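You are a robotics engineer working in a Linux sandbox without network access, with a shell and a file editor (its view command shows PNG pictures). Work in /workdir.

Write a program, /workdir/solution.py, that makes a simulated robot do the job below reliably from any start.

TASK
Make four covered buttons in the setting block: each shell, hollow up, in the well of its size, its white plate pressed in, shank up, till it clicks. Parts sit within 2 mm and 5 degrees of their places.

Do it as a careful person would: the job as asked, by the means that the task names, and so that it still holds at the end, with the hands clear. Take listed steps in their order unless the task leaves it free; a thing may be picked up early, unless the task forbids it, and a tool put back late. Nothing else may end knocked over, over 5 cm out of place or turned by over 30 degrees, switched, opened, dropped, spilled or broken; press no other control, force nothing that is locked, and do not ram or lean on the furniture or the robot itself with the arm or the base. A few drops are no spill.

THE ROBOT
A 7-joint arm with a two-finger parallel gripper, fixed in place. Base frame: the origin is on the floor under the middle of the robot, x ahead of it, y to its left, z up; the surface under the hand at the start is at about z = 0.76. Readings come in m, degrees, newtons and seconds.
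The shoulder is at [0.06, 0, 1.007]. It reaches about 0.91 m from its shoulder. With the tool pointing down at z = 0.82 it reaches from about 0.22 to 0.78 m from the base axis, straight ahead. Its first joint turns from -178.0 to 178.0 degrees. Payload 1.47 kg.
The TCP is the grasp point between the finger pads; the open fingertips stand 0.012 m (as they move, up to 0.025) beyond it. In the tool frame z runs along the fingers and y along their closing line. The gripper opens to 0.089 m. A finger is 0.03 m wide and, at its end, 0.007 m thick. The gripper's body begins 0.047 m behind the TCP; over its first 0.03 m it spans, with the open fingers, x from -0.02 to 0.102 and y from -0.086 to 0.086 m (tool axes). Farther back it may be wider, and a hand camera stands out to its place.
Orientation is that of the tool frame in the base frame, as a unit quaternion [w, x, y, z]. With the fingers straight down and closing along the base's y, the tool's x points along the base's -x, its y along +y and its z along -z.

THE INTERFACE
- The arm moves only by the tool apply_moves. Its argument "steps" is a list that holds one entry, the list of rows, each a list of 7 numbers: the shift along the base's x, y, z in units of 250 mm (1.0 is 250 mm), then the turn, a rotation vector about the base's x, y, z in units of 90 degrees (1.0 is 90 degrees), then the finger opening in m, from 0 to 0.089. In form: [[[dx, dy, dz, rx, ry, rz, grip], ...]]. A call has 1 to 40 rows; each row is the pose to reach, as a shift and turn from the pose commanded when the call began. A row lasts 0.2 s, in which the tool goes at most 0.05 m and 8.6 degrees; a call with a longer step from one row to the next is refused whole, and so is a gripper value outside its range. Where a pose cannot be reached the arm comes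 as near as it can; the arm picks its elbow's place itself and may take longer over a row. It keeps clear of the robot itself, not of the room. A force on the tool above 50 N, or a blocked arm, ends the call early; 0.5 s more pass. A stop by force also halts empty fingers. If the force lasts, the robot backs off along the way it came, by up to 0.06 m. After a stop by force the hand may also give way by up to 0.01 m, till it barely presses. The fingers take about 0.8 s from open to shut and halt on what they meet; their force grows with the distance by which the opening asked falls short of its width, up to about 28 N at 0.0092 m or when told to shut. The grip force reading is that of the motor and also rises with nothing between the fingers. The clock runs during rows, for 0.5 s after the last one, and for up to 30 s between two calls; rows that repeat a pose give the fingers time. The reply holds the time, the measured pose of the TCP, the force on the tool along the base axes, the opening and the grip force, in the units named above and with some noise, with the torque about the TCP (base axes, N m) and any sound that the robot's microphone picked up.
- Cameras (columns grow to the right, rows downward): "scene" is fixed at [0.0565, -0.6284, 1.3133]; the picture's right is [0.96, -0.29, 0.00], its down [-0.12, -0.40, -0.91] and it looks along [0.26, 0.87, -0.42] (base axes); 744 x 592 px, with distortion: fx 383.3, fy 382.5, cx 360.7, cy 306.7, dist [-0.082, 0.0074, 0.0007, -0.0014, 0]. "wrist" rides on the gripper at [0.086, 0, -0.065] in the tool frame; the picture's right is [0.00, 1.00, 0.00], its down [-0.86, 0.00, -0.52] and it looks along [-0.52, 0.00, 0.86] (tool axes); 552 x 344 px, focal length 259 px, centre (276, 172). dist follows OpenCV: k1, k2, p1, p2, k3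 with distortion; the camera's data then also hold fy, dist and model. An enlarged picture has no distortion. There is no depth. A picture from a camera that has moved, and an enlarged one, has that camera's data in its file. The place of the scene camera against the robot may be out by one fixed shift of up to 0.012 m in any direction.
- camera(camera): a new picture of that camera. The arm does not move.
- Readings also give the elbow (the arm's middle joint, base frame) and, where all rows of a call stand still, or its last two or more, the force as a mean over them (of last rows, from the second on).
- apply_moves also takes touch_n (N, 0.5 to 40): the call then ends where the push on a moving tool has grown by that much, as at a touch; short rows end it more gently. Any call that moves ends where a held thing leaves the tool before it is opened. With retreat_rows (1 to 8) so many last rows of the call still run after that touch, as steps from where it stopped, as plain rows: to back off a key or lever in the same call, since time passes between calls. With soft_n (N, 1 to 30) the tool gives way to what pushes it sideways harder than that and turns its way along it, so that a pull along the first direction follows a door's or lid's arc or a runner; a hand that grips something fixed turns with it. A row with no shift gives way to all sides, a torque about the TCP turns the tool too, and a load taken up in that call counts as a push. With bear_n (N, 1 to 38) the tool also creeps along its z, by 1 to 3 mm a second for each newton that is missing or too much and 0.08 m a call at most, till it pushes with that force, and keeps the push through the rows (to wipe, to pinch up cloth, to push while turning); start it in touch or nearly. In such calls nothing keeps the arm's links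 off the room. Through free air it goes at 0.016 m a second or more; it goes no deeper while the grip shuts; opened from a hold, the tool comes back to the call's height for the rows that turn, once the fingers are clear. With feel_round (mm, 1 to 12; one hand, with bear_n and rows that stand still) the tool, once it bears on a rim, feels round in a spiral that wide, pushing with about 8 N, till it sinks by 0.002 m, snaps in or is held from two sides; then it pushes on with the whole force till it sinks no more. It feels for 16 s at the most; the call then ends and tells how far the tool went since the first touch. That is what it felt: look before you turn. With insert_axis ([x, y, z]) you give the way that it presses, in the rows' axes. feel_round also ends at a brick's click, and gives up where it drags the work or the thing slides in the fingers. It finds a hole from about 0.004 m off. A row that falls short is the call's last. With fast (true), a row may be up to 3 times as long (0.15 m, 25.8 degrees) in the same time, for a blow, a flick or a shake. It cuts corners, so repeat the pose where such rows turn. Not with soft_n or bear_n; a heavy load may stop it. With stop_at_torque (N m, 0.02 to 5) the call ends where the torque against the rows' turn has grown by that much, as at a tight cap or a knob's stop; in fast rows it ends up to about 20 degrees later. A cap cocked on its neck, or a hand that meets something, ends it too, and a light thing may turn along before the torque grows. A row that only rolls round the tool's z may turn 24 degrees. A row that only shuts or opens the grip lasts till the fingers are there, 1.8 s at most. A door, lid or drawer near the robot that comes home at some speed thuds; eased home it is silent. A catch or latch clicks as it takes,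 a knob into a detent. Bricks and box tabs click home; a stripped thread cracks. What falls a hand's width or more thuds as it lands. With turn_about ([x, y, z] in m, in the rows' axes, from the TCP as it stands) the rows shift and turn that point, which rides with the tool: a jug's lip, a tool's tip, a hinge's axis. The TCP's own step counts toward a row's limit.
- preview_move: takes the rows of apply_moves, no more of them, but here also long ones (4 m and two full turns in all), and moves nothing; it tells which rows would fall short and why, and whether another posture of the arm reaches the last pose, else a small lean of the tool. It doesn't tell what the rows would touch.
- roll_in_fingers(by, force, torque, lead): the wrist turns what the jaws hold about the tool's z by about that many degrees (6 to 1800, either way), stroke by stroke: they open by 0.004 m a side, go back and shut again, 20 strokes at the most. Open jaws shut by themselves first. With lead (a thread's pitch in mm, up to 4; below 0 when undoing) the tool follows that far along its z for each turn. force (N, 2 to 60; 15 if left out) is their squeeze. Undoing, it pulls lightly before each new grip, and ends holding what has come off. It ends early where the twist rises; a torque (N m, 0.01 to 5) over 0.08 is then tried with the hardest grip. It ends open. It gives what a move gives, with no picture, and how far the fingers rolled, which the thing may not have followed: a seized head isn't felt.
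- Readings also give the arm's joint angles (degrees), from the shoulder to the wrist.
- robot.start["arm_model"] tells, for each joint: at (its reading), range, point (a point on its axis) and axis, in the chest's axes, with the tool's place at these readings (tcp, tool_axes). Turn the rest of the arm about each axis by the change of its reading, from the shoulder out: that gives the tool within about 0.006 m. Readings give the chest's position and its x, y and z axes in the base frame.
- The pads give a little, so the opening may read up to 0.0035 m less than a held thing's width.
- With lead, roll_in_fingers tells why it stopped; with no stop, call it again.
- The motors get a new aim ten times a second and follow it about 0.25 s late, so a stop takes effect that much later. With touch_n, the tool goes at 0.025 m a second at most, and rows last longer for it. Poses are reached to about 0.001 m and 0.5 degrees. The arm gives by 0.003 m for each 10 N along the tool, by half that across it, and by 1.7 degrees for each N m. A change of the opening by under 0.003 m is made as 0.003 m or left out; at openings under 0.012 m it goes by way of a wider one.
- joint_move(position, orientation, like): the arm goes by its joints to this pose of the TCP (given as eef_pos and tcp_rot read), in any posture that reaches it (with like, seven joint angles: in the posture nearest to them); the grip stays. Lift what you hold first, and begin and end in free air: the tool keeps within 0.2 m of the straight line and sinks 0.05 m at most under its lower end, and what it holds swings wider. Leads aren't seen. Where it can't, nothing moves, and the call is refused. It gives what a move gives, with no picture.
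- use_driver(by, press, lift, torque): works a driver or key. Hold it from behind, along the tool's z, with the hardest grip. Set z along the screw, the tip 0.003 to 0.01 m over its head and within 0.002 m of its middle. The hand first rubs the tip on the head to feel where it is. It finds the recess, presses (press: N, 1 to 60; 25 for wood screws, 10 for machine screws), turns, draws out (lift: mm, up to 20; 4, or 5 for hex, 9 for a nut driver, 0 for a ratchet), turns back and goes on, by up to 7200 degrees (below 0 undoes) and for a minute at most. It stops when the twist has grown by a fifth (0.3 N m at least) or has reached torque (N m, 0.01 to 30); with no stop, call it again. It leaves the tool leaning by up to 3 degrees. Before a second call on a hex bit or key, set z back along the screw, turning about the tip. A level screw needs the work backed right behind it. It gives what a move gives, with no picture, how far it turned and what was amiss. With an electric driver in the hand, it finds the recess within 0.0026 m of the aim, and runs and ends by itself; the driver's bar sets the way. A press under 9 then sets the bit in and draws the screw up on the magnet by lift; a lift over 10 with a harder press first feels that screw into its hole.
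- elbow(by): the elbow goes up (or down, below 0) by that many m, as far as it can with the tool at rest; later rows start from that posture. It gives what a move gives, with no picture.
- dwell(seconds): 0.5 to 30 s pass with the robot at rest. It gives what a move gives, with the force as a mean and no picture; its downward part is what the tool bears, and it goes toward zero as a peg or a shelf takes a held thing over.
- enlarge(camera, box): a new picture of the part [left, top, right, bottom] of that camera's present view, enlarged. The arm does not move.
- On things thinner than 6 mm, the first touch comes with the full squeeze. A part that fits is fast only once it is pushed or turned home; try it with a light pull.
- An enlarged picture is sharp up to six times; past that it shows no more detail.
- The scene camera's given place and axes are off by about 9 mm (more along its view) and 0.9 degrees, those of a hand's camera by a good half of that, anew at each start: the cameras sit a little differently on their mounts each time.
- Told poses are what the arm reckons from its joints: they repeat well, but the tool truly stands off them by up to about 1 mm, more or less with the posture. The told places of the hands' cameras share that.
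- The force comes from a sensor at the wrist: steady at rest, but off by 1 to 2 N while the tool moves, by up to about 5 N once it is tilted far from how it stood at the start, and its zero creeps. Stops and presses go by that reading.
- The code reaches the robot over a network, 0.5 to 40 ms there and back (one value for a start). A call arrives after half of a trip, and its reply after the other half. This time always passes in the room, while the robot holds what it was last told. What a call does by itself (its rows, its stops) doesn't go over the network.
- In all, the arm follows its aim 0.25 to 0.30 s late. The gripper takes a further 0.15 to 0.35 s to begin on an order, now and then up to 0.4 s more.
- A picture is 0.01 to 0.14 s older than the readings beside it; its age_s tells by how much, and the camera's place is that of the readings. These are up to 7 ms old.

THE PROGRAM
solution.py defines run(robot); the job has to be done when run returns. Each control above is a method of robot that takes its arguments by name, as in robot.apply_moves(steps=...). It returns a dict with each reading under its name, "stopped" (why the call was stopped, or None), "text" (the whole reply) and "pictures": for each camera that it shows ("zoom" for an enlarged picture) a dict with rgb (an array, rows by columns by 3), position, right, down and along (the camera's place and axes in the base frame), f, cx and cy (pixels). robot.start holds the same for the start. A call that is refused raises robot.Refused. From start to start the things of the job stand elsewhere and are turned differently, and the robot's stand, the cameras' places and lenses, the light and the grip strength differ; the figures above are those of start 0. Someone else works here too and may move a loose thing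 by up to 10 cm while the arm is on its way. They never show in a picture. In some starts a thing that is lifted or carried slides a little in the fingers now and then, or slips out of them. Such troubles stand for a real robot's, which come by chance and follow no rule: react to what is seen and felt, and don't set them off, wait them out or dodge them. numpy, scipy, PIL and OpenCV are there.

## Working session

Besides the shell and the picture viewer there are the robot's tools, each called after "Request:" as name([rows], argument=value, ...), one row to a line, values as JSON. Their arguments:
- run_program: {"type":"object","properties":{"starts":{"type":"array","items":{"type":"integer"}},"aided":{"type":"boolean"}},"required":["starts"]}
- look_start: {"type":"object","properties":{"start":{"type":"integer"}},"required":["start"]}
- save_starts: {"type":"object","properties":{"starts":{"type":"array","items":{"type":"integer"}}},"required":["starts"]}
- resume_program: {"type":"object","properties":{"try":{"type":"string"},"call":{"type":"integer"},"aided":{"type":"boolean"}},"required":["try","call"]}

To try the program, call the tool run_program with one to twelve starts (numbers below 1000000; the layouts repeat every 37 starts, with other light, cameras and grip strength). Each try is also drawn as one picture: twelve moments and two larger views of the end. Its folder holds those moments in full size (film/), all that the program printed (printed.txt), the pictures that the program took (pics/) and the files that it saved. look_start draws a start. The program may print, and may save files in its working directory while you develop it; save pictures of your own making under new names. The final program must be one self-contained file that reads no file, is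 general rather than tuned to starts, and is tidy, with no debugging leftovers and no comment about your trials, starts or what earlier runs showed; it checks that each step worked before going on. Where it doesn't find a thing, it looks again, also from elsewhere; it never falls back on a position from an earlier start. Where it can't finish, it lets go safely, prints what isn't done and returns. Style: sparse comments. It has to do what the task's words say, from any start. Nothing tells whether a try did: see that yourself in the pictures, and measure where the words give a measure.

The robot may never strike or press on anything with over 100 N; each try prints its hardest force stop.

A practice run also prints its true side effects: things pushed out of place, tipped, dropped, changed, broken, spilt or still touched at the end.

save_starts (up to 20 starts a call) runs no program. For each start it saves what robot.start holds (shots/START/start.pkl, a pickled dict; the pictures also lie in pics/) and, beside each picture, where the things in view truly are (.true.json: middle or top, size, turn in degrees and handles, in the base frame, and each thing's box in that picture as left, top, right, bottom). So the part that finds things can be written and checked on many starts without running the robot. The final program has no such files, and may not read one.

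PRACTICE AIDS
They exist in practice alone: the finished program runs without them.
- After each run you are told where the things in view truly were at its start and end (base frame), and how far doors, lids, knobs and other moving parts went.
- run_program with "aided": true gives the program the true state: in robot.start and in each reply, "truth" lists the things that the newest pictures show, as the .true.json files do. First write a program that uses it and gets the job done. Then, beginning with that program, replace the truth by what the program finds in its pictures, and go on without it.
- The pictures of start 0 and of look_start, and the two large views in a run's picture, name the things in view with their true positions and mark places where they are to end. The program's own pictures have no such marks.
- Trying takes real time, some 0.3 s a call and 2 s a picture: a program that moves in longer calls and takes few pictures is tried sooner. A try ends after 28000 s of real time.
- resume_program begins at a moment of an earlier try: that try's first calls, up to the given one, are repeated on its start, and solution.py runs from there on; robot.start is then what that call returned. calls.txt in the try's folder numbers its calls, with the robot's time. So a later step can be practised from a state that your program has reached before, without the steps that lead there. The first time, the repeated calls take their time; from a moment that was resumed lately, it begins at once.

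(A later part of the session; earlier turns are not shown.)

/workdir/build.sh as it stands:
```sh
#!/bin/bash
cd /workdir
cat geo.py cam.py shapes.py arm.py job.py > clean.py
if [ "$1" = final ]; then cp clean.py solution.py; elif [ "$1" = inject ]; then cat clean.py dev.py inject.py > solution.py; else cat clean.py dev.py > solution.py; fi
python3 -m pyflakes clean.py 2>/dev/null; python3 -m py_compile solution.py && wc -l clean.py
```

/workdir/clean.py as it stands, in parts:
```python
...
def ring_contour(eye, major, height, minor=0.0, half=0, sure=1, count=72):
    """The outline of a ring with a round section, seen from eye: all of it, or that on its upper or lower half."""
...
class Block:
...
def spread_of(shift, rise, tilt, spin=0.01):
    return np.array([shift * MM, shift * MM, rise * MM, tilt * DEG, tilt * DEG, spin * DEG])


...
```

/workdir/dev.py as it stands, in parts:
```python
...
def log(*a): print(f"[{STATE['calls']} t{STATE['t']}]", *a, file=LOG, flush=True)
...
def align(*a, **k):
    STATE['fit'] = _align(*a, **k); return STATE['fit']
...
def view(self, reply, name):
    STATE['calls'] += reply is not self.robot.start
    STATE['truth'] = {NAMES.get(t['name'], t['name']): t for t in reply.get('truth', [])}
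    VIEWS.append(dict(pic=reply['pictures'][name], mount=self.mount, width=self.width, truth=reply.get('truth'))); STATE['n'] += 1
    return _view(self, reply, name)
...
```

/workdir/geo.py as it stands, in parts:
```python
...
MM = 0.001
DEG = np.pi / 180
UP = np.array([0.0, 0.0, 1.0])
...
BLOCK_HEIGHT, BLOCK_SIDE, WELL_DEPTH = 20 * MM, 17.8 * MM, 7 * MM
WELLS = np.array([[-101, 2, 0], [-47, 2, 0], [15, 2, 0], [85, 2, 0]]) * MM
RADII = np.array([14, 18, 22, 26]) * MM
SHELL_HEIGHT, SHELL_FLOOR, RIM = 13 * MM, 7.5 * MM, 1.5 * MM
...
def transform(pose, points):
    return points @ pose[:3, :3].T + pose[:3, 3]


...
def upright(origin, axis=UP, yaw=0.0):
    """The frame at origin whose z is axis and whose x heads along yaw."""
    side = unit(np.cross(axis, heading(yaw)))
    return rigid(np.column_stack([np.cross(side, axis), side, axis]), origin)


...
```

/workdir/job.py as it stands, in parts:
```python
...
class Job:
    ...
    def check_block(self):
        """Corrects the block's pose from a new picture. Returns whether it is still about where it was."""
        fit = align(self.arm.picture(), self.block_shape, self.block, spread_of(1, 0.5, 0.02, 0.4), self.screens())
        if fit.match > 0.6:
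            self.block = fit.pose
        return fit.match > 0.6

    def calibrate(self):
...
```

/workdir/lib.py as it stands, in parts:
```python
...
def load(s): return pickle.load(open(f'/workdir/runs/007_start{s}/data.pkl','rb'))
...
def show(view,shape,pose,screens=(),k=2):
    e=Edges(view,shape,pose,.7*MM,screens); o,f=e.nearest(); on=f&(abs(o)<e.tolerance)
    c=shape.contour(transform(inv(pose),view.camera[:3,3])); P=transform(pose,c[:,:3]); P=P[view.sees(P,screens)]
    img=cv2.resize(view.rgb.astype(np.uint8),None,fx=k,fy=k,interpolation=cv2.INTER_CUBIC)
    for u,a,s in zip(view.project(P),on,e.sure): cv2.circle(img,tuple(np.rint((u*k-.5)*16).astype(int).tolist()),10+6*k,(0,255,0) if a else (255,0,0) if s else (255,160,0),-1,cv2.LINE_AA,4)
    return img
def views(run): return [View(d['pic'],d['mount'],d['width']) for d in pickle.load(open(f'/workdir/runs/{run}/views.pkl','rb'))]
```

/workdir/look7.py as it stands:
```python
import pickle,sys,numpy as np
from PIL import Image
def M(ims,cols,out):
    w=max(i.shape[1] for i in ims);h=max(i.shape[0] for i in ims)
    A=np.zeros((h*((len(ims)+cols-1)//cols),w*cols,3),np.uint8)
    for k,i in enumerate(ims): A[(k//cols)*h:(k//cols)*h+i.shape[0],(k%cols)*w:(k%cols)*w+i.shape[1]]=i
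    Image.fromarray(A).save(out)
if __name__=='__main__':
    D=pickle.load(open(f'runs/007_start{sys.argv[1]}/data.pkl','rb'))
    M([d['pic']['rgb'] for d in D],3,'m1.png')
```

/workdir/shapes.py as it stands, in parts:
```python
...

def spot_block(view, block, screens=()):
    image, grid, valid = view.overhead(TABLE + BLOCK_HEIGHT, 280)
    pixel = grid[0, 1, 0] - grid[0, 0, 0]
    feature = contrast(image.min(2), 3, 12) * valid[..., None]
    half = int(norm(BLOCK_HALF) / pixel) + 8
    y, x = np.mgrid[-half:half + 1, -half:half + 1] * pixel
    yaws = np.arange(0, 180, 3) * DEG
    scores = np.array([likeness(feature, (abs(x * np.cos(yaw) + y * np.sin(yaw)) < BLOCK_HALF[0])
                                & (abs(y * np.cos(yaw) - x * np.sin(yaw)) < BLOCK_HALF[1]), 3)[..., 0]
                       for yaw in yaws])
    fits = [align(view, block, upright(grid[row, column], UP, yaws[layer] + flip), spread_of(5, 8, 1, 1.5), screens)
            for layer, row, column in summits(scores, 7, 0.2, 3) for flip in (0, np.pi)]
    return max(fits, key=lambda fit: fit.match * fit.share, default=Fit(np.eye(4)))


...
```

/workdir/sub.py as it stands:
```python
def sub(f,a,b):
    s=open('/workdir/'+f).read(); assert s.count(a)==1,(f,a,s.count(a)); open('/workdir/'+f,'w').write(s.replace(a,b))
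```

Request:
run_program(starts=[75,77,80,81,82,83,85,90,92,93,95,100], aided=true)

```text
start 75: the program ran to its end; ended at 489 s after 374 calls; force stops 0; side effects: none; picture: runs/016_start75/film.png
truly, at the start (base frame, m): setting block middle [0.405, 0.399, 0.77], turned 26.0 degrees; red button shell middle [0.119, 0.57, 0.766], turned 157.0 degrees; yellow button shell middle [0.343, 0.526, 0.766], turned -53.0 degrees; green button shell middle [0.284, 0.601, 0.766], turned -151.0 degrees; blue button shell middle [0.149, 0.665, 0.766], turned -65.0 degrees; tiny button plate middle [0.469, 0.299, 0.767], turned 65.0 degrees; small button plate middle [0.229, 0.562, 0.767], turned -11.0 degrees; medium button plate middle [0.559, 0.243, 0.767], turned -34.0 degrees; large button plate middle [0.674, 0.212, 0.767], turned 39.0 degrees
truly, at the end (base frame, m): setting block middle [0.405, 0.399, 0.77], turned 26.0 degrees; red button shell middle [0.314, 0.357, 0.78], turned 125.0 degrees; yellow button shell middle [0.362, 0.38, 0.78], turned -62.0 degrees; green button shell middle [0.418, 0.407, 0.78], turned -172.0 degrees; blue button shell middle [0.481, 0.437, 0.78], turned -101.0 degrees; tiny button plate middle [0.314, 0.357, 0.788], turned 83.0 degrees; small button plate middle [0.362, 0.38, 0.788], turned -33.0 degrees; medium button plate middle [0.418, 0.407, 0.788], turned -11.0 degrees; large button plate middle [0.481, 0.437, 0.788], turned 66.0 degrees; french curve middle [0.518, 0.547, 0.761], turned -49.0 degrees
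4 of 4 buttons are made.

start 77: the program ran to its end; ended at 522 s after 395 calls; force stops 0; side effects: none; picture: runs/016_start77/film.png
truly, at the start (base frame, m): setting block middle [0.554, 0.445, 0.77], turned -59.0 degrees; red button shell middle [0.524, 0.272, 0.766], turned 50.0 degrees; yellow button shell middle [0.3, 0.503, 0.766], turned -14.0 degrees; green button shell middle [0.339, 0.565, 0.766], turned 95.0 degrees; blue button shell middle [0.353, 0.409, 0.766], turned -84.0 degrees; tiny button plate middle [0.477, 0.294, 0.767], turned 46.0 degrees; small button plate middle [0.438, 0.344, 0.767], turned 96.0 degrees; medium button plate middle [0.704, 0.149, 0.767], turned -133.0 degrees; large button plate middle [0.822, 0.108, 0.767], turned 39.0 degrees
truly, at the end (base frame, m): setting block middle [0.555, 0.445, 0.77], turned -59.0 degrees; red button shell middle [0.503, 0.532, 0.78], turned 69.0 degrees; yellow button shell middle [0.531, 0.486, 0.78], turned -32.0 degrees; green button shell middle [0.564, 0.434, 0.78], turned 71.0 degrees; blue button shell middle [0.6, 0.374, 0.78], turned -103.0 degrees; tiny button plate middle [0.503, 0.532, 0.788], turned 61.0 degrees; small button plate middle [0.531, 0.486, 0.788], turned 99.0 degrees; medium button plate middle [0.564, 0.434, 0.788], turned -104.0 degrees; large button plate middle [0.6, 0.374, 0.788], turned 62.0 degrees; set square middle [0.529, 0.673, 0.761], turned -41.0 degrees; french curve middle [0.695, 0.441, 0.761], turned -49.0 degrees; measurement slip middle [0.622, 0.842, 0.76], its own corners [[0.621, 0.751, 0.76], [0.707, 0.811, 0.76], [0.622, 0.932, 0.76], [0.536, 0.872, 0.76]], 100% lying open
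4 of 4 buttons are made.

start 80: the program ran to its end; ended at 511 s after 389 calls; force stops 0; side effects: none; picture: runs/016_start80/film.png
truly, at the start (base frame, m): setting block middle [0.539, 0.441, 0.771], turned 169.0 degrees; red button shell middle [0.275, 0.444, 0.766], turned 63.0 degrees; yellow button shell middle [0.378, 0.621, 0.766], turned -2.0 degrees; green button shell middle [0.168, 0.564, 0.766], turned 28.0 degrees; blue button shell middle [0.324, 0.523, 0.766], turned 44.0 degrees; tiny button plate middle [0.455, 0.332, 0.767], turned 136.0 degrees; small button plate middle [0.493, 0.188, 0.767], turned 31.0 degrees; medium button plate middle [0.549, 0.115, 0.767], turned 131.0 degrees; large button plate middle [0.41, 0.285, 0.767], turned -120.0 degrees
truly, at the end (base frame, m): setting block middle [0.54, 0.441, 0.771], turned 169.0 degrees; red button shell middle [0.639, 0.42, 0.783], turned 37.0 degrees; yellow button shell middle [0.586, 0.43, 0.782], turned -27.0 degrees; green button shell middle [0.524, 0.442, 0.781], turned -8.0 degrees; blue button shell middle [0.455, 0.455, 0.78], turned 31.0 degrees; tiny button plate middle [0.639, 0.42, 0.791], turned 132.0 degrees; small button plate middle [0.585, 0.43, 0.791], turned 48.0 degrees; medium button plate middle [0.524, 0.442, 0.79], turned 162.0 degrees; large button plate middle [0.455, 0.455, 0.789], turned -98.0 degrees; french curve middle [0.624, 0.441, 0.761], turned -49.0 degrees; set square middle [0.458, 0.673, 0.761], turned -41.0 degrees
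4 of 4 buttons are made.

start 81: the program ran to its end; ended at 470 s after 364 calls; force stops 0; side effects: none; picture: runs/016_start81/film.png
truly, at the start (base frame, m): setting block middle [0.444, 0.304, 0.77], turned -153.0 degrees; red button shell middle [0.267, 0.426, 0.766], turned 64.0 degrees; yellow button shell middle [0.296, 0.325, 0.766], turned 154.0 degrees; green button shell middle [0.141, 0.454, 0.766], turned 88.0 degrees; blue button shell middle [0.261, 0.608, 0.766], turned -161.0 degrees; tiny button plate middle [0.622, 0.28, 0.767], turned -141.0 degrees; small button plate middle [0.529, 0.141, 0.767], turned -4.0 degrees; medium button plate middle [0.561, 0.247, 0.767], turned -162.0 degrees; large button plate middle [0.332, 0.383, 0.767], turned 45.0 degrees
truly, at the end (base frame, m): setting block middle [0.444, 0.304, 0.77], turned -153.0 degrees; red button shell middle [0.535, 0.348, 0.78], turned 35.0 degrees; yellow button shell middle [0.487, 0.324, 0.78], turned 161.0 degrees; green button shell middle [0.432, 0.296, 0.78], turned 47.0 degrees; blue button shell middle [0.369, 0.264, 0.78], turned 167.0 degrees; tiny button plate middle [0.535, 0.348, 0.788], turned -131.0 degrees; small button plate middle [0.487, 0.324, 0.788], turned 17.0 degrees; medium button plate middle [0.432, 0.296, 0.788], turned -150.0 degrees; large button plate middle [0.369, 0.264, 0.788], turned 30.0 degrees; french curve middle [0.518, 0.476, 0.761], turned -49.0 degrees
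4 of 4 buttons are made.

start 82: the program ran to its end; ended at 479 s after 370 calls; force stops 0; side effects: none; picture: runs/016_start82/film.png
truly, at the start (base frame, m): setting block middle [0.531, 0.351, 0.77], turned 125.0 degrees; red button shell middle [0.407, 0.321, 0.766], turned 87.0 degrees; yellow button shell middle [0.339, 0.594, 0.766], turned 82.0 degrees; green button shell middle [0.344, 0.471, 0.766], turned -177.0 degrees; blue button shell middle [0.266, 0.531, 0.766], turned 69.0 degrees; tiny button plate middle [0.812, 0.051, 0.767], turned -79.0 degrees; small button plate middle [0.673, 0.093, 0.767], turned -23.0 degrees; medium button plate middle [0.734, 0.165, 0.767], turned 29.0 degrees; large button plate middle [0.707, 0.26, 0.767], turned -148.0 degrees
truly, at the end (base frame, m): setting block middle [0.531, 0.351, 0.77], turned 125.0 degrees; red button shell middle [0.588, 0.268, 0.78], turned 72.0 degrees; yellow button shell middle [0.557, 0.312, 0.78], turned 50.0 degrees; green button shell middle [0.52, 0.362, 0.78], turned 163.0 degrees; blue button shell middle [0.481, 0.419, 0.78], turned 45.0 degrees; tiny button plate middle [0.588, 0.268, 0.788], turned -55.0 degrees; small button plate middle [0.557, 0.312, 0.788], turned 0.0 degrees; medium button plate middle [0.52, 0.362, 0.788], turned 53.0 degrees; large button plate middle [0.481, 0.419, 0.788], turned -125.0 degrees; french curve middle [0.695, 0.441, 0.761], turned -49.0 degrees
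4 of 4 buttons are made.

start 83: the program ran to its end; ended at 477 s after 363 calls; force stops 0; side effects: none; picture: runs/016_start83/film.png
truly, at the start (base frame, m): setting block middle [0.532, 0.263, 0.77], turned -45.0 degrees; red button shell middle [0.387, 0.197, 0.766], turned -20.0 degrees; yellow button shell middle [0.508, 0.405, 0.766], turned -100.0 degrees; green button shell middle [0.271, 0.463, 0.766], turned 68.0 degrees; blue button shell middle [0.342, 0.285, 0.766], turned -109.0 degrees; tiny button plate middle [0.704, -0.02, 0.767], turned 50.0 degrees; small button plate middle [0.637, 0.018, 0.767], turned -119.0 degrees; medium button plate middle [0.701, 0.104, 0.767], turned -140.0 degrees; large button plate middle [0.815, -0.015, 0.767], turned -122.0 degrees; set square middle [0.494, 0.567, 0.761], turned -41.0 degrees; french curve middle [0.66, 0.334, 0.761], turned -49.0 degrees
truly, at the end (base frame, m): setting block middle [0.532, 0.263, 0.77], turned -45.0 degrees; red button shell middle [0.462, 0.336, 0.78], turned 99.0 degrees; yellow button shell middle [0.5, 0.298, 0.78], turned -108.0 degrees; green button shell middle [0.544, 0.254, 0.78], turned 30.0 degrees; blue button shell middle [0.594, 0.204, 0.78], turned -133.0 degrees; tiny button plate middle [0.462, 0.336, 0.788], turned 86.0 degrees; small button plate middle [0.5, 0.298, 0.788], turned -94.0 degrees; medium button plate middle [0.544, 0.254, 0.788], turned -121.0 degrees; large button plate middle [0.594, 0.204, 0.788], turned -100.0 degrees; french curve middle [0.66, 0.334, 0.761], turned -49.0 degrees; set square middle [0.494, 0.567, 0.761], turned -41.0 degrees
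4 of 4 buttons are made.

start 85: the program ran to its end; ended at 467 s after 357 calls; force stops 0; side effects: none; picture: runs/016_start85/film.png
truly, at the start (base frame, m): setting block middle [0.481, 0.321, 0.771], turned 43.0 degrees; red button shell middle [0.218, 0.465, 0.766], turned 98.0 degrees; yellow button shell middle [0.329, 0.493, 0.766], turned -175.0 degrees; green button shell middle [0.401, 0.396, 0.766], turned -171.0 degrees; blue button shell middle [0.522, 0.183, 0.766], turned -172.0 degrees; tiny button plate middle [0.612, 0.244, 0.767], turned -11.0 degrees; small button plate middle [0.676, 0.191, 0.767], turned 114.0 degrees; medium button plate middle [0.575, 0.07, 0.767], turned -56.0 degrees; large button plate middle [0.599, 0.138, 0.767], turned -49.0 degrees
truly, at the end (base frame, m): setting block middle [0.481, 0.321, 0.771], turned 43.0 degrees; red button shell middle [0.406, 0.253, 0.78], turned 67.0 degrees; yellow button shell middle [0.445, 0.289, 0.781], turned 160.0 degrees; green button shell middle [0.491, 0.332, 0.782], turned 179.0 degrees; blue button shell middle [0.542, 0.38, 0.782], turned -156.0 degrees; tiny button plate middle [0.406, 0.253, 0.789], turned 1.0 degrees; small button plate middle [0.445, 0.289, 0.789], turned 134.0 degrees; medium button plate middle [0.491, 0.332, 0.79], turned -26.0 degrees; large button plate middle [0.542, 0.38, 0.791], turned -26.0 degrees; french curve middle [0.646, 0.374, 0.761], turned -43.0 degrees; set square middle [0.494, 0.638, 0.761], turned -41.0 degrees
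4 of 4 buttons are made.

start 90: the program ran to its end; ended at 462 s after 353 calls; force stops 0; side effects: none; picture: runs/016_start90/film.png
truly, at the start (base frame, m): setting block middle [0.482, 0.378, 0.77], turned 33.0 degrees; red button shell middle [0.323, 0.592, 0.766], turned 172.0 degrees; yellow button shell middle [0.396, 0.543, 0.766], turned 22.0 degrees; green button shell middle [0.304, 0.694, 0.766], turned 22.0 degrees; blue button shell middle [0.349, 0.429, 0.766], turned -166.0 degrees; tiny button plate middle [0.559, 0.291, 0.767], turned 93.0 degrees; small button plate middle [0.478, 0.529, 0.767], turned -70.0 degrees; medium button plate middle [0.765, 0.288, 0.767], turned 146.0 degrees; large button plate middle [0.598, 0.193, 0.767], turned 145.0 degrees; french curve middle [0.624, 0.511, 0.761], turned -49.0 degrees
truly, at the end (base frame, m): setting block middle [0.482, 0.378, 0.77], turned 33.0 degrees; red button shell middle [0.396, 0.325, 0.78], turned 148.0 degrees; yellow button shell middle [0.442, 0.355, 0.78], turned 7.0 degrees; green button shell middle [0.494, 0.388, 0.78], turned -7.0 degrees; blue button shell middle [0.553, 0.426, 0.78], turned 179.0 degrees; tiny button plate middle [0.396, 0.325, 0.788], turned 107.0 degrees; small button plate middle [0.442, 0.355, 0.788], turned -79.0 degrees; medium button plate middle [0.494, 0.388, 0.788], turned 166.0 degrees; large button plate middle [0.553, 0.426, 0.788], turned 167.0 degrees; french curve middle [0.624, 0.511, 0.761], turned -49.0 degrees
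4 of 4 buttons are made.

start 92: the program ran to its end; ended at 492 s after 379 calls; force stops 0; side effects: none; picture: runs/016_start92/film.png
truly, at the start (base frame, m): setting block middle [0.579, 0.349, 0.77], turned -44.0 degrees; red button shell middle [0.358, 0.562, 0.766], turned -4.0 degrees; yellow button shell middle [0.442, 0.325, 0.766], turned 87.0 degrees; green button shell middle [0.383, 0.452, 0.766], turned -114.0 degrees; blue button shell middle [0.461, 0.524, 0.766], turned -69.0 degrees; tiny button plate middle [0.679, 0.044, 0.767], turned -13.0 degrees; small button plate middle [0.782, 0.062, 0.767], turned -149.0 degrees; medium button plate middle [0.77, 0.213, 0.767], turned -142.0 degrees; large button plate middle [0.488, 0.247, 0.767], turned -97.0 degrees
truly, at the end (base frame, m): setting block middle [0.579, 0.349, 0.77], turned -44.0 degrees; red button shell middle [0.508, 0.421, 0.78], turned -22.0 degrees; yellow button shell middle [0.547, 0.383, 0.78], turned 84.0 degrees; green button shell middle [0.59, 0.34, 0.78], turned -137.0 degrees; blue button shell middle [0.641, 0.291, 0.78], turned -106.0 degrees; tiny button plate middle [0.508, 0.421, 0.788], turned 27.0 degrees; small button plate middle [0.547, 0.383, 0.788], turned -115.0 degrees; medium button plate middle [0.59, 0.34, 0.788], turned -124.0 degrees; large button plate middle [0.641, 0.291, 0.788], turned -101.0 degrees; set square middle [0.564, 0.638, 0.761], turned -41.0 degrees
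4 of 4 buttons are made.

start 93: the program ran to its end; ended at 486 s after 367 calls; force stops 0; side effects: none; picture: runs/016_start93/film.png
truly, at the start (base frame, m): setting block middle [0.567, 0.369, 0.77], turned -45.0 degrees; red button shell middle [0.356, 0.587, 0.766], turned 172.0 degrees; yellow button shell middle [0.422, 0.607, 0.766], turned 106.0 degrees; green button shell middle [0.332, 0.477, 0.766], turned 162.0 degrees; blue button shell middle [0.405, 0.359, 0.766], turned -140.0 degrees; tiny button plate middle [0.543, 0.273, 0.767], turned -175.0 degrees; small button plate middle [0.721, 0.339, 0.767], turned -106.0 degrees; medium button plate middle [0.721, 0.144, 0.767], turned 28.0 degrees; large button plate middle [0.744, 0.227, 0.767], turned -179.0 degrees
truly, at the end (base frame, m): setting block middle [0.567, 0.369, 0.77], turned -45.0 degrees; red button shell middle [0.497, 0.442, 0.78], turned 155.0 degrees; yellow button shell middle [0.535, 0.403, 0.78], turned 86.0 degrees; green button shell middle [0.579, 0.36, 0.78], turned 137.0 degrees; blue button shell middle [0.629, 0.311, 0.78], turned -112.0 degrees; tiny button plate middle [0.497, 0.442, 0.788], turned -158.0 degrees; small button plate middle [0.535, 0.403, 0.788], turned -93.0 degrees; medium button plate middle [0.579, 0.36, 0.788], turned 50.0 degrees; large button plate middle [0.629, 0.311, 0.788], turned -168.0 degrees; french curve middle [0.695, 0.441, 0.761], turned -49.0 degrees; set square middle [0.529, 0.673, 0.761], turned -41.0 degrees
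4 of 4 buttons are made.

start 95: the program ran to its end; ended at 460 s after 355 calls; force stops 0; side effects: none; picture: runs/016_start95/film.png
truly, at the start (base frame, m): setting block middle [0.564, 0.326, 0.77], turned -134.0 degrees; red button shell middle [0.544, 0.432, 0.766], turned 47.0 degrees; yellow button shell middle [0.458, 0.451, 0.766], turned 115.0 degrees; green button shell middle [0.391, 0.362, 0.766], turned 76.0 degrees; blue button shell middle [0.229, 0.559, 0.766], turned -175.0 degrees; tiny button plate middle [0.682, 0.086, 0.767], turned -176.0 degrees; small button plate middle [0.347, 0.485, 0.767], turned -175.0 degrees; medium button plate middle [0.649, 0.211, 0.767], turned -53.0 degrees; large button plate middle [0.737, 0.272, 0.767], turned -116.0 degrees
truly, at the end (base frame, m): setting block middle [0.564, 0.326, 0.77], turned -134.0 degrees; red button shell middle [0.635, 0.397, 0.78], turned 42.0 degrees; yellow button shell middle [0.598, 0.359, 0.78], turned 100.0 degrees; green button shell middle [0.555, 0.314, 0.78], turned 62.0 degrees; blue button shell middle [0.507, 0.264, 0.78], turned 143.0 degrees; tiny button plate middle [0.635, 0.397, 0.788], turned -149.0 degrees; small button plate middle [0.598, 0.359, 0.788], turned 160.0 degrees; medium button plate middle [0.555, 0.314, 0.788], turned -40.0 degrees; large button plate middle [0.507, 0.264, 0.788], turned -107.0 degrees; french curve middle [0.66, 0.476, 0.761], turned -49.0 degrees; set square middle [0.494, 0.709, 0.761], turned -41.0 degrees
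4 of 4 buttons are made.

start 100: the program ran to its end; ended at 548 s after 413 calls; force stops 0; side effects: none; picture: runs/016_start100/film.png
truly, at the start (base frame, m): setting block middle [0.682, 0.104, 0.77], turned 46.0 degrees; red button shell middle [0.393, 0.47, 0.766], turned 174.0 degrees; yellow button shell middle [0.383, 0.385, 0.766], turned 115.0 degrees; green button shell middle [0.268, 0.457, 0.766], turned 161.0 degrees; blue button shell middle [0.398, 0.292, 0.766], turned 13.0 degrees; tiny button plate middle [0.845, 0.098, 0.767], turned -82.0 degrees; small button plate middle [0.821, 0.005, 0.767], turned 18.0 degrees; medium button plate middle [0.488, 0.379, 0.767], turned -132.0 degrees; large button plate middle [0.595, 0.176, 0.767], turned -145.0 degrees
truly, at the end (base frame, m): setting block middle [0.682, 0.104, 0.77], turned 46.0 degrees; red button shell middle [0.61, 0.032, 0.78], turned 128.0 degrees; yellow button shell middle [0.648, 0.071, 0.78], turned 72.0 degrees; green button shell middle [0.691, 0.115, 0.78], turned 107.0 degrees; blue button shell middle [0.739, 0.166, 0.78], turned -17.0 degrees; tiny button plate middle [0.61, 0.032, 0.788], turned -131.0 degrees; small button plate middle [0.648, 0.071, 0.788], turned 25.0 degrees; medium button plate middle [0.691, 0.115, 0.788], turned -162.0 degrees; large button plate middle [0.739, 0.166, 0.788], turned -150.0 degrees; french curve middle [0.695, 0.37, 0.761], turned -49.0 degrees
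4 of 4 buttons are made.
```

```bash
cd /workdir && python3 digest.py 016
```

```text
016_start100 [411 t545.8] solve_mount 6 misfit 0.39 ['0. min 0.92 e extra 0.61 e2.9>1.1 P3:5x[-4.03 -1.21 11.92] e1.3>1.3 P2:9x[-4.96 -1.34 26.83] e1.0>1.0 P1:8x[-5.62 -0.5 24.88] 
   [326 t435.5]   !! stopped in row 13: the held thing left the tool; the commanded pose is now the measured one None 
   [326 t435.5] carry_over S0 -> False w 23.6 g 0.1 j [32, 16, -12, 119, 6, 45, -4] e3.9>1.1 e-0.5>-0.5 
   [400 t526.9] check_block -> True [680.9  104.04 779.51]^0.3 m 0.79 P0:6x[-3.66 -0.27 18.41]
016_start75 [372 t486.8] solve_mount 6 misfit 0.43 ['0. min 0.97 e extra 0.10 
   [56 t79.4]   !! stopped in row 4: the held thing left the tool; the commanded pose is now the measured one None 
   [56 t79.4] carry_over S3 -> False w 48.0 g 0.1 j [77, 42, 2, 78, -1, 60, 1] e3.6>1.8 P3:6x[-2.26 -2.06 16.41] e1.2>1.1 e-0.5>-0.5 P2:7x[-2.69 -2.27 23.02] e3.1>0.7 e-0.4>-0.4 P1:5x[-2.06 -3.17 16.07] e3.3>0.9 P0:6x[-3.69 -4.73 23.23]
016_start77 [393 t519.8] solve_mount 6 misfit 0.43 ['0. min 0.95 e extra 0.08 
   [57 t78.0] measure S3 -> Fit([355.07 409.25 759.66] tilt 0.7 m 0.05 s 1.00) view14 moved [ 0.5   0.38 -0.06] tilt 0.5 TRUE [394. 444. 766.] foot 760 tilt 0 
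   [57 t78.0] pick S3 -> False w 63.9 g 0.0 j [53, 17, 1, 120, 0, 43, 1] e1.5>1.3 P3:6x[-3.8 -3.17 15.71] e1.6>1.5 P2:6x[-3.44 -2.44 14.7 ] e2.6>2.5 P1:7x[-3.1 -3.94 17.71] e3.2>1.4 P0:6x[-3.3 -3.91 14.32]
016_start80 [387 t508.6] solve_mount 6 misfit 0.28 ['0. min 0.97  extra -0.31 e0.8>0.7 
   [84 t112.0] measure P3 -> Fit([409.46 283.64 759.84] tilt 0.7 m 0.00 s 0.00) view18 moved [0. 0. 0.] tilt 0.0 TRUE [461. 248. 767.] foot 760 tilt 0 
   [84 t112.0] pick P3 -> False w 23.6 g 0.0 j [46, 8, -7, 133, 2, 40, -1] P3:7x[-2.5 -3.87 20.06] e3.0>1.8 P2:6x[-3.72 -4.57 16.26] e2.9>0.5 P1:7x[-4.13 -2.77 18.78] e2.1>2.1 P0:7x[-2.41 -1.39 15.72]
016_start81 [362 t467.9] solve_mount 6 misfit 0.45 ['0. min 0.92 e extra 0.40 e0.7>0.7 e-0.3>-0.3 P3:6x[-4.02 -3.65 23.71] e0.8>0.7 e-0.4>-0.4 P2:5x[-3.73 -3.65 16.14] e1.5>1.3 e-0.0>-0.0 P1:7x[-3.35 -2.86 22.67] e3.7>0.9 e-0.4>-0.4 P0:8x[-4.22 -3.29 24.44]
016_start82 [368 t477.1] solve_mount 6 misfit 0.33 ['0. min 0.91 e extra 0.47 e1.2>1.2 P3:7x[-3.13 -3.21 22.31] e3.5>1.4 P2:8x[-2.91 -2.68 24.46] e3.0>2.0 
   [260 t339.4] check_block -> True [530.58 351.49 779.74]^0.2 m 0.79 e0.6>0.6 P1:7x[-4.81 -3.2 21.42] 
   [309 t402.2] check_block -> True [530.15 350.84 779.53]^0.2 m 0.77 e3.5>1.6 
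   [342 t444.4] check_block -> True [530.07 351.34 779.46]^0.2 m 0.75 e0.1>0.1 
   [358 t460.6] check_block -> True [530.08 350.86 779.59]^0.2 m 0.76 P0:5x[-3.02 -1.61 12.46]
016_start83 [361 t475.1] solve_mount 6 misfit 0.40 ['0. min 0.95  extra -0.54 e2.5>1.0 e-0.3>-0.3 P3:6x[-3.9 -0.96 18.75] e2.9>1.9 e-0.5>-0.5 P2:8x[-5.  -1.38 27.11] e3.0>0.9 P1:7x[-4.66 -2.79 24.27] e3.4>1.5 P0:7x[-4.23 -2.84 24.09]
016_start85 [355 t464.6] solve_mount 6 misfit 0.34 ['0. min 0.87  extra -1.32 e0.9>0.8 P3:5x[-3.12 -2.55 13.99] e3.3>1.7 e-0.2>-0.2 
   [181 t234.0] check_block -> True [481.56 319.78 781.9 ]^0.4 m 0.77 P2:8x[-3.14 -2.83 26.55] e3.3>0.7 
   [251 t332.5] check_block -> True [481.55 320.54 781.55]^0.4 m 0.76 e-0.3>-0.3 P1:5x[-2.49 -3.17 15.72] e3.4>1.2 
   [345 t448.1] check_block -> True [481.22 320.49 781.53]^0.4 m 0.68 P0:5x[-3.22 -3.99 17.48]
016_start90 [351 t459.6] solve_mount 6 misfit 0.25 ['0. min 0.94  extra -0.26 e0.9>0.8 e-0.3>-0.3 P3:5x[-1.98 -1.71 13.33] e3.2>1.9 P2:6x[-2.75 -2.78 17.78] e2.7>0.6 e-0.4>-0.4 P1:6x[-2.4 -2.11 19.34] e3.6>0.8 
   [324 t424.4] check_block -> True [481.35 378.27 780.42]^0.1 m 0.79 
   [339 t439.9] check_block -> True [481.26 378.09 780.52]^0.1 m 0.79 P0:6x[-3.1 -2.61 21.71]
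016_start92 [377 t489.8] solve_mount 6 misfit 0.60 ['0. min 0.97  extra -0.20 
   [51 t68.8] measure S3 -> Fit([461.91 522.95 760.73] tilt 0.7 m 0.01 s 1.00) view12 moved [ 0.34  0.08 -0.06] tilt 0.2 TRUE [406. 520. 766.] foot 760 tilt 0 
   [51 t68.8] pick S3 -> False w 63.6 g 0.1 j [53, 46, 0, 73, 0, 61, 0] e3.3>2.3 P3:8x[-3.32 -1.54 21.77] e2.1>2.0 P2:5x[-3.86 -2.25 12.57] e3.2>0.8 e-0.7>-0.7 P1:6x[-2.31 -1.81 15.95] e0.7>0.7 P0:6x[-3.04 -3.67 16.75]
016_start93 [365 t484.3] solve_mount 6 misfit 0.78 ['0. min 0.88 e extra 0.45 
   [49 t66.9] measure S3 -> Fit([404.77 359.13 760.29] tilt 0.2 m 0.03 s 1.00) view12 moved [ 0.6   0.55 -0.11] tilt 1.0 TRUE [394. 404. 766.] foot 760 tilt 0 
   [49 t66.9] pick S3 -> False w 64.0 g 0.1 j [43, 16, 3, 121, -1, 43, 1] e1.5>1.4 e0.3>0.3 P3:6x[-1.77 -1.15 14.63] e1.0>1.0 e-0.1>-0.1 P2:9x[-2.78 -2.37 26.08] e1.3>1.2 
   [261 t344.7] check_block -> True [565.91 369.   780.21]^0.1 m 0.79 e-0.3>-0.3 P1:9x[-3.76 -3.22 26.88] 
   [309 t411.3] check_block -> True [565.93 369.14 780.02]^0.1 m 0.78 e3.2>0.6 
   [340 t450.9] check_block -> True [565.77 369.09 780.25]^0.1 m 0.72 e-0.4>-0.4 
   [354 t465.3] check_block -> True [566.19 369.13 780.25]^0.1 m 0.79 P0:6x[-2.69 -2.78 16.07]
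016_start95 [353 t457.6] solve_mount 6 misfit 0.28 ['0. min 0.93 e extra 0.83 e1.5>1.3 P3:5x[-4.09 -2.62 16.9 ] P2:6x[-3.67 -2.14 17.5 ] e0.9>0.8 P1:7x[-2.2 -1.48 18.58] e3.4>1.0 e-0.5>-0.5 P0:7x[-3.44 -2.02 17.53]
```

```bash
cd /workdir && grep -n -B3 -A2 -E "check_block.* m 0\.(68|72)" runs/016_start85/log.txt runs/016_start93/log.txt | cut -c1-220; grep -h check_block runs/01[56]_*/log.txt | sed -E 's/.* m //' | sort | uniq -c | head -20
```

```text
runs/016_start85/log.txt-200-[339 t442.3] measure P0 -> Fit([405.24 252.79 783.04] tilt 0.2 m 0.99 s 1.00) view67 moved [-0.51  0.6  -0.28] tilt 0.2 TRUE [406. 253. 790.] foot 783 tilt 1
runs/016_start85/log.txt-201-[339 t442.3] seated P0 -> True w 88.9 g 0.0 j [29, 0, 8, 137, 0, 42, 1]
runs/016_start85/log.txt-202-[339 t442.3] place P0 -> None w 88.9 g 0.0 j [29, 0, 8, 137, 0, 42, 1]
runs/016_start85/log.txt:203:[345 t448.1] check_block -> True [481.22 320.49 781.53]^0.4 m 0.68
runs/016_start85/log.txt-204-[347 t452.7] feel -> True [405.89 253.55 820.41] F [ 0.2 -0.2  0.6]
runs/016_start85/log.txt-205-[347 t452.7] touch -> 0.0006 
--
runs/016_start93/log.txt-203-[334 t439.5] measure P0 -> Fit([541.99 272.59 759.73] tilt 0.4 m 0.97 s 1.00) view67 moved [-0.43 -0.29 -0.02] tilt 0.3 TRUE [543. 273. 767.] foot 760 tilt 0
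runs/016_start93/log.txt-204-[336 t445.1] feel -> False [537.89 269.93 791.32] F [-0.1  0.1 -0.2]
runs/016_start93/log.txt-205-[338 t448.7] pick P0 -> True w 12.0 g 16.6 j [30, 24, 0, 108, 0, 48, 0]
runs/016_start93/log.txt:206:[340 t450.9] check_block -> True [565.77 369.09 780.25]^0.1 m 0.72
runs/016_start93/log.txt-207-[340 t450.9] carry_over P0 -> True w 12.0 g 16.3 j [40, 34, 6, 92, -5, 55, 3]
runs/016_start93/log.txt-208-[341 t450.9] measure S0 -> Fit([495.08 441.7  773.28] tilt 0.1 m 0.89 s 0.77) view69 moved [-0.63 -0.17 -0.  ] tilt 0.1 TRUE [497. 442. 780.] foot 773 tilt 0
      1 0.68
      1 0.71
      1 0.72
      1 0.74
      1 0.75
      2 0.76
      4 0.77
      3 0.78
      9 0.79
      6 0.80
      9 0.81
     10 0.82
     11 0.83
     12 0.84
     17 0.85
     15 0.86
     16 0.87
     10 0.88
     18 0.89
     21 0.90
```

```bash
cd /workdir && cat > t27.py <<'E'
from lib import *
ims=[]
for run,i,c,yaw in (('016_start85',68,[481.22,320.49,781.53],43),('016_start93',68,[565.77,369.09,780.25],-45)):
    v=views(run)[i]; B=Block([0,1,2,3])
    f=align(v,B,upright(np.array(c)*MM,UP,yaw*DEG),spread_of(1,.5,.4,.6)); print(f.match,f.share)
    ims.append(show(v,B,f.pose))
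Image.fromarray(np.vstack(ims)).save('m1.png')
E
python3 t27.py
```

```text
0.6884057971014492 0.4584717607973422
0.7048192771084337 0.6859504132231405
```

View /workdir/m1.png

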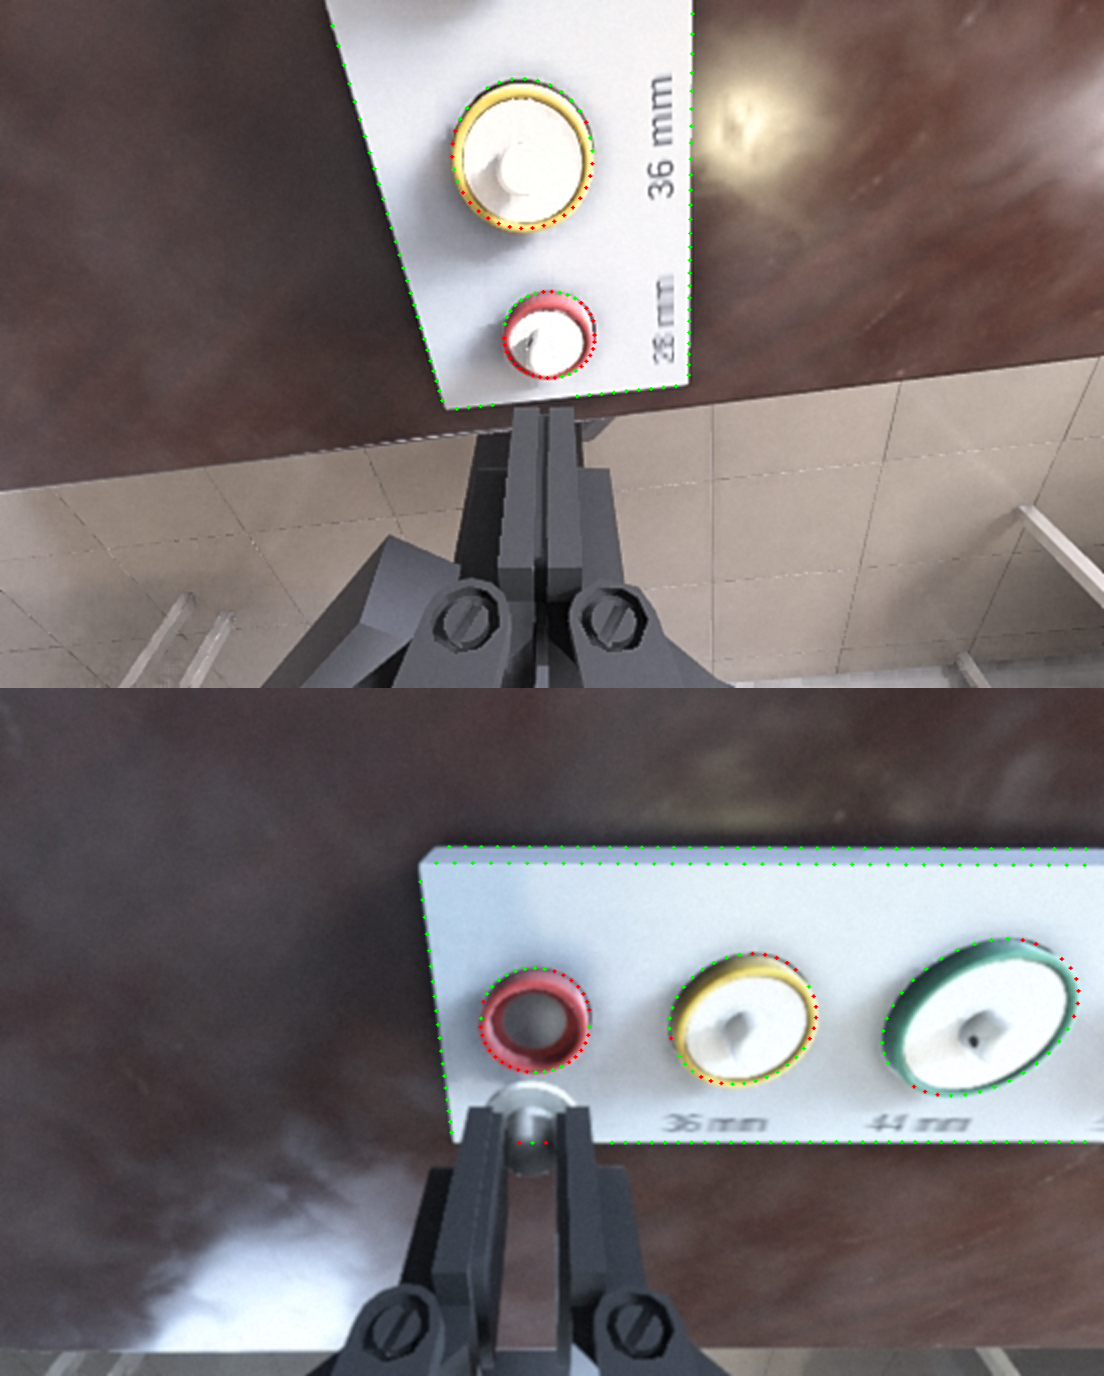

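```bash
cd /workdir && cat > t28.py <<'E'
from lib import *
import re,glob,os
@dataclass
class Block2:
    shells: dict
    def contour(self, eye):
        pieces=[Block([]).contour(eye)[144:]]
        for size,(well,radius) in enumerate(zip(WELLS,RADII)):
            pieces.append(ring_contour(eye-well,radius+0.35*MM,0,0,-1 if size in self.shells else 0,count=36)+[*well,0,0,0,0])
            if size in self.shells:
                pl=self.shells[size]
                pieces.append(ring_contour(eye-pl,radius+0.16*MM-RIM,SHELL_HEIGHT-RIM,RIM,1,count=36)+[*pl,0,0,0,0])
        return np.vstack(pieces)
res=[]
for d in sorted(glob.glob('runs/016_*')):
    V=pickle.load(open(d+'/views.pkl','rb')); vs=views(os.path.basename(d))
    tb=[t for x in V for t in (x['truth'] or []) if t['name']=='setting block'][0]
    yaw=[v for k,v in tb.items() if 'turn' in k][0]*DEG
    last=0; placed={}; blk=None; pend={}
    for l in open(d+'/log.txt'):
        m=re.search(r'view(\d+)',l)
        if m: last=int(m.group(1))
        m=re.search(r'measure S(\d) -> Fit\(\[(.*?)\]',l)
        if m:
            p=np.array(m.group(2).split(),float)*MM
            if .768<p[2]<.779 and blk is not None: placed[int(m.group(1))]=transform(inv(blk),p)
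        m=re.search(r'check_block -> True \[(.*?)\].* m ([\d.]+)',l)
        if m and last:
            g=upright(np.array(m.group(1).split(),float)*MM,UP,yaw)
            v=vs[last+1]
            f=align(v,Block(list(placed)),g,spread_of(1,.5,.5,.8)); blk=f.pose
            f2=align(v,Block2(placed),f.pose,spread_of(1,.5,.02,.4))
            f3=align(v,Block2({k:WELLS[k]-WELL_DEPTH*UP for k in placed}),f.pose,spread_of(1,.5,.02,.4))
            res.append((len(placed),float(m.group(2)),f.match,f2.match,f3.match))
r=np.array(res)
for n in range(5): print(n,r[r[:,0]==n].mean(0),r[r[:,0]==n].min(0))
E
python3 t28.py
```

```text
Traceback (most recent call last):
  File "/workdir/t28.py", line 18, in <module>
    yaw=[v for k,v in tb.items() if 'turn' in k][0]*DEG
        ~~~~~~~~~~~~~~~~~~~~~~~~~~~~~~~~~~~~~~~~^^^
IndexError: list index out of range
```

```bash
cd /workdir && python3 -c "
import pickle
V=pickle.load(open('runs/016_start85/views.pkl','rb'))
print([t for x in V for t in (x['truth'] or []) if t['name']=='setting block'][0])"
```

```text
{'name': 'setting block', 'centre': [0.481, 0.321, 0.771], 'size': [0.254, 0.084, 0.02], 'yaw': 43.0, 'tilt': 1, 'foot_top_z': [0.76, 0.783]}
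```

```bash
cd /workdir && sed -i "s/yaw=\[v for k,v in tb.items() if 'turn' in k\]\[0\]\*DEG/yaw=tb['yaw']*DEG/" t28.py && python3 t28.py
```

```text
0 [0.   0.95 0.77 0.76 0.76] [0.   0.86 0.67 0.67 0.67]
1 [1.   0.92 0.86 0.85 0.86] [1.   0.8  0.72 0.68 0.69]
2 [2.   0.89 0.84 0.84 0.84] [2.   0.77 0.65 0.65 0.66]
3 [3.   0.87 0.84 0.83 0.83] [3.   0.76 0.72 0.73 0.7 ]
4 [4.   0.84 0.83 0.79 0.83] [4.   0.68 0.68 0.64 0.71]
```

```bash
cd /workdir && python3 - <<'E'
from sub import sub
sub('job.py', """        if fit.match > 0.6:
            self.block = fit.pose
        return fit.match > 0.6
""", """        if fit.match < 0.55:
            return False
        self.block = fit.pose
        return True
""")
sub('shapes.py', "def spot_block(view, block, screens=()):", "def spot_block(view, block):")
sub('shapes.py', "spread_of(5, 8, 1, 1.5), screens)", "spread_of(5, 8, 1, 1.5))")
import re
s=open('shapes.py').read(); open('shapes.py','w').write(re.sub(r'\btrials\b','changes',s))
s=open('geo.py').read(); open('geo.py','w').write(re.sub(r'\btrial\b','tilt',s))
E
./build.sh final
python3 - <<'E'
import re,ast
s=open('/workdir/solution.py').read()
t=ast.parse(s)
names=set()
for n in ast.walk(t):
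    if isinstance(n,(ast.FunctionDef,ast.ClassDef)): names.add(n.name)
for n in t.body:
    if isinstance(n,ast.Assign):
        for x in ast.walk(n.targets[0]):
            if isinstance(x,ast.Name): names.add(x.id)
print('unused:',[n for n in names if len(re.findall(r'\b'+n+r'\b',s))<2])
print('long:',[i for i,l in enumerate(s.split('\n'),1) if len(l)>120])
print([l.strip() for l in s.split('\n') if re.search(r'open\(|truth|pickle|trial|debug',l)])
print(*[l.strip() for l in s.split('\n') if '#' in l and '-----' not in l],sep='\n')
E
grep -n "def view_pose" -A12 solution.py; grep -n "def best_shift" -A14 solution.py; tail -25 solution.py
```

```text
1096 clean.py
unused: ['run', '__str__']
long: []
[]
FINGER_STEPS = np.array([[9, 0], [16, 16], [40, 45]]) * MM  # thickness from so far behind the tip on
# The block's frame is in the middle of its top, a part's frame in the middle of its underside.
PLATE_LOOSE = 9.7 * MM  # a plate's height in its shell before it is pressed
CARRY = 28 * MM  # a carried part's height over the block
SLIDE = np.array([1.5 * MM, 0.5 * MM, 1.5 * MM, 0.5 * DEG, 3 * DEG, 0.01 * DEG])  # a part's play in the fingers
GIVE = 0.3 * MM  # how far the arm yields for each newton
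# A contour has a row for each point: its place, its tangent, and 1 where an edge is sure to show, else 0.
# Offsets are in metres at the shape, and by_pose tells how a change of its pose moves them.
self.seen = {}      # loose part: its pose and how sure that is
self.placed = {}    # seated part: its place in the block's frame
self.held = None    # the part in the hand and its pose in the tool's frame
self.origin = None  # the tool's pose when it took that part
# -- the block
# -- finding parts
# -- picking up
# -- setting down
back = 10 * MM * unit(tool[:3, 0] * [-1, -1, 0])  # so that the camera sees the seat past the part
# -- pressing
for size in 2 * left:  # a button that fails gets a second turn, when the others are out of the way
137:def view_pose(point, distance, swing=0.0, lean=25 * DEG):
138-    """A tool pose whose camera looks at the point, or as near it as the arm allows, leaning about as asked."""
139-    for back in np.arange(0, 0.4, 0.01):
140-        aim = point + np.sign(0.55 - norm((point - SHOULDER)[:2])) * back * heading(azimuth(point))
141-        for tilt in sorted(np.arange(0, 46, 2.5) * DEG, key=lambda other: abs(other - lean)):
142-            axes = tool_axes(azimuth(point) + swing, tilt)
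143-            tool = rigid(axes, aim - axes @ transform(CAMERA, distance * UP))
144-            if comfortable(tool, 0.025):
145-                return tool
146-    raise Trouble('a place is too far away to look at')
147-
148-
149-# ---------------------------------------------------------------- pictures
341:    def best_shift(self, spread):
342-        """The change of pose, within about spread, that lays the contour on the most edges."""
343-        random = np.random.default_rng(0)
344-        merit = self.strength / (self.strength + 4)
345-        best = np.zeros(6)
346-        for scale in (1, 0.5, 0.25, 0.12):
347-            changes = np.vstack([best, best + scale * spread * random.standard_normal((700, 6))])
348-            places = np.rint((changes @ self.by_pose.T - self.offsets[0]) / self.step).astype(int)
349-            blurred = np.pad(gaussian_filter1d(merit, 3 * scale, axis=1), ((0, 0), (1, 1)))
350-            scores = blurred[np.arange(self.count), np.clip(places + 1, 0, blurred.shape[1] - 1)].mean(1)
351-            best = changes[np.argmax(scores - 0.002 * ((changes / spread) ** 2).sum(1))]
352-        return best
353-
354-    def nearest(self):
355-        """The offset of the likeliest edge at each point, and whether there is one."""
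    def withdraw(self):
        if self.held:
            self.put_back()
        self.arm.rise(TRAVEL + 0.05)
        self.arm.set_grip(OPEN)


def run(robot):
    job, left = Job(robot), [3, 2, 1, 0]
    try:
        job.calibrate()
        job.gauge_fingers()
        for size in 2 * left:  # a button that fails gets a second turn, when the others are out of the way
            try:
                if size in left:
                    job.make(size)
                    left.remove(size)
            except Trouble as trouble:
                print(f'Put off: {trouble}.')
    except (Trouble, robot.Refused) as trouble:
        print(f'Stopped: {trouble}.')
    job.withdraw()
    for size in left:
        print(f'Not done: the {button_name(size)}.')
    print(f'{4 - len(left)} of 4 buttons are made.')
```

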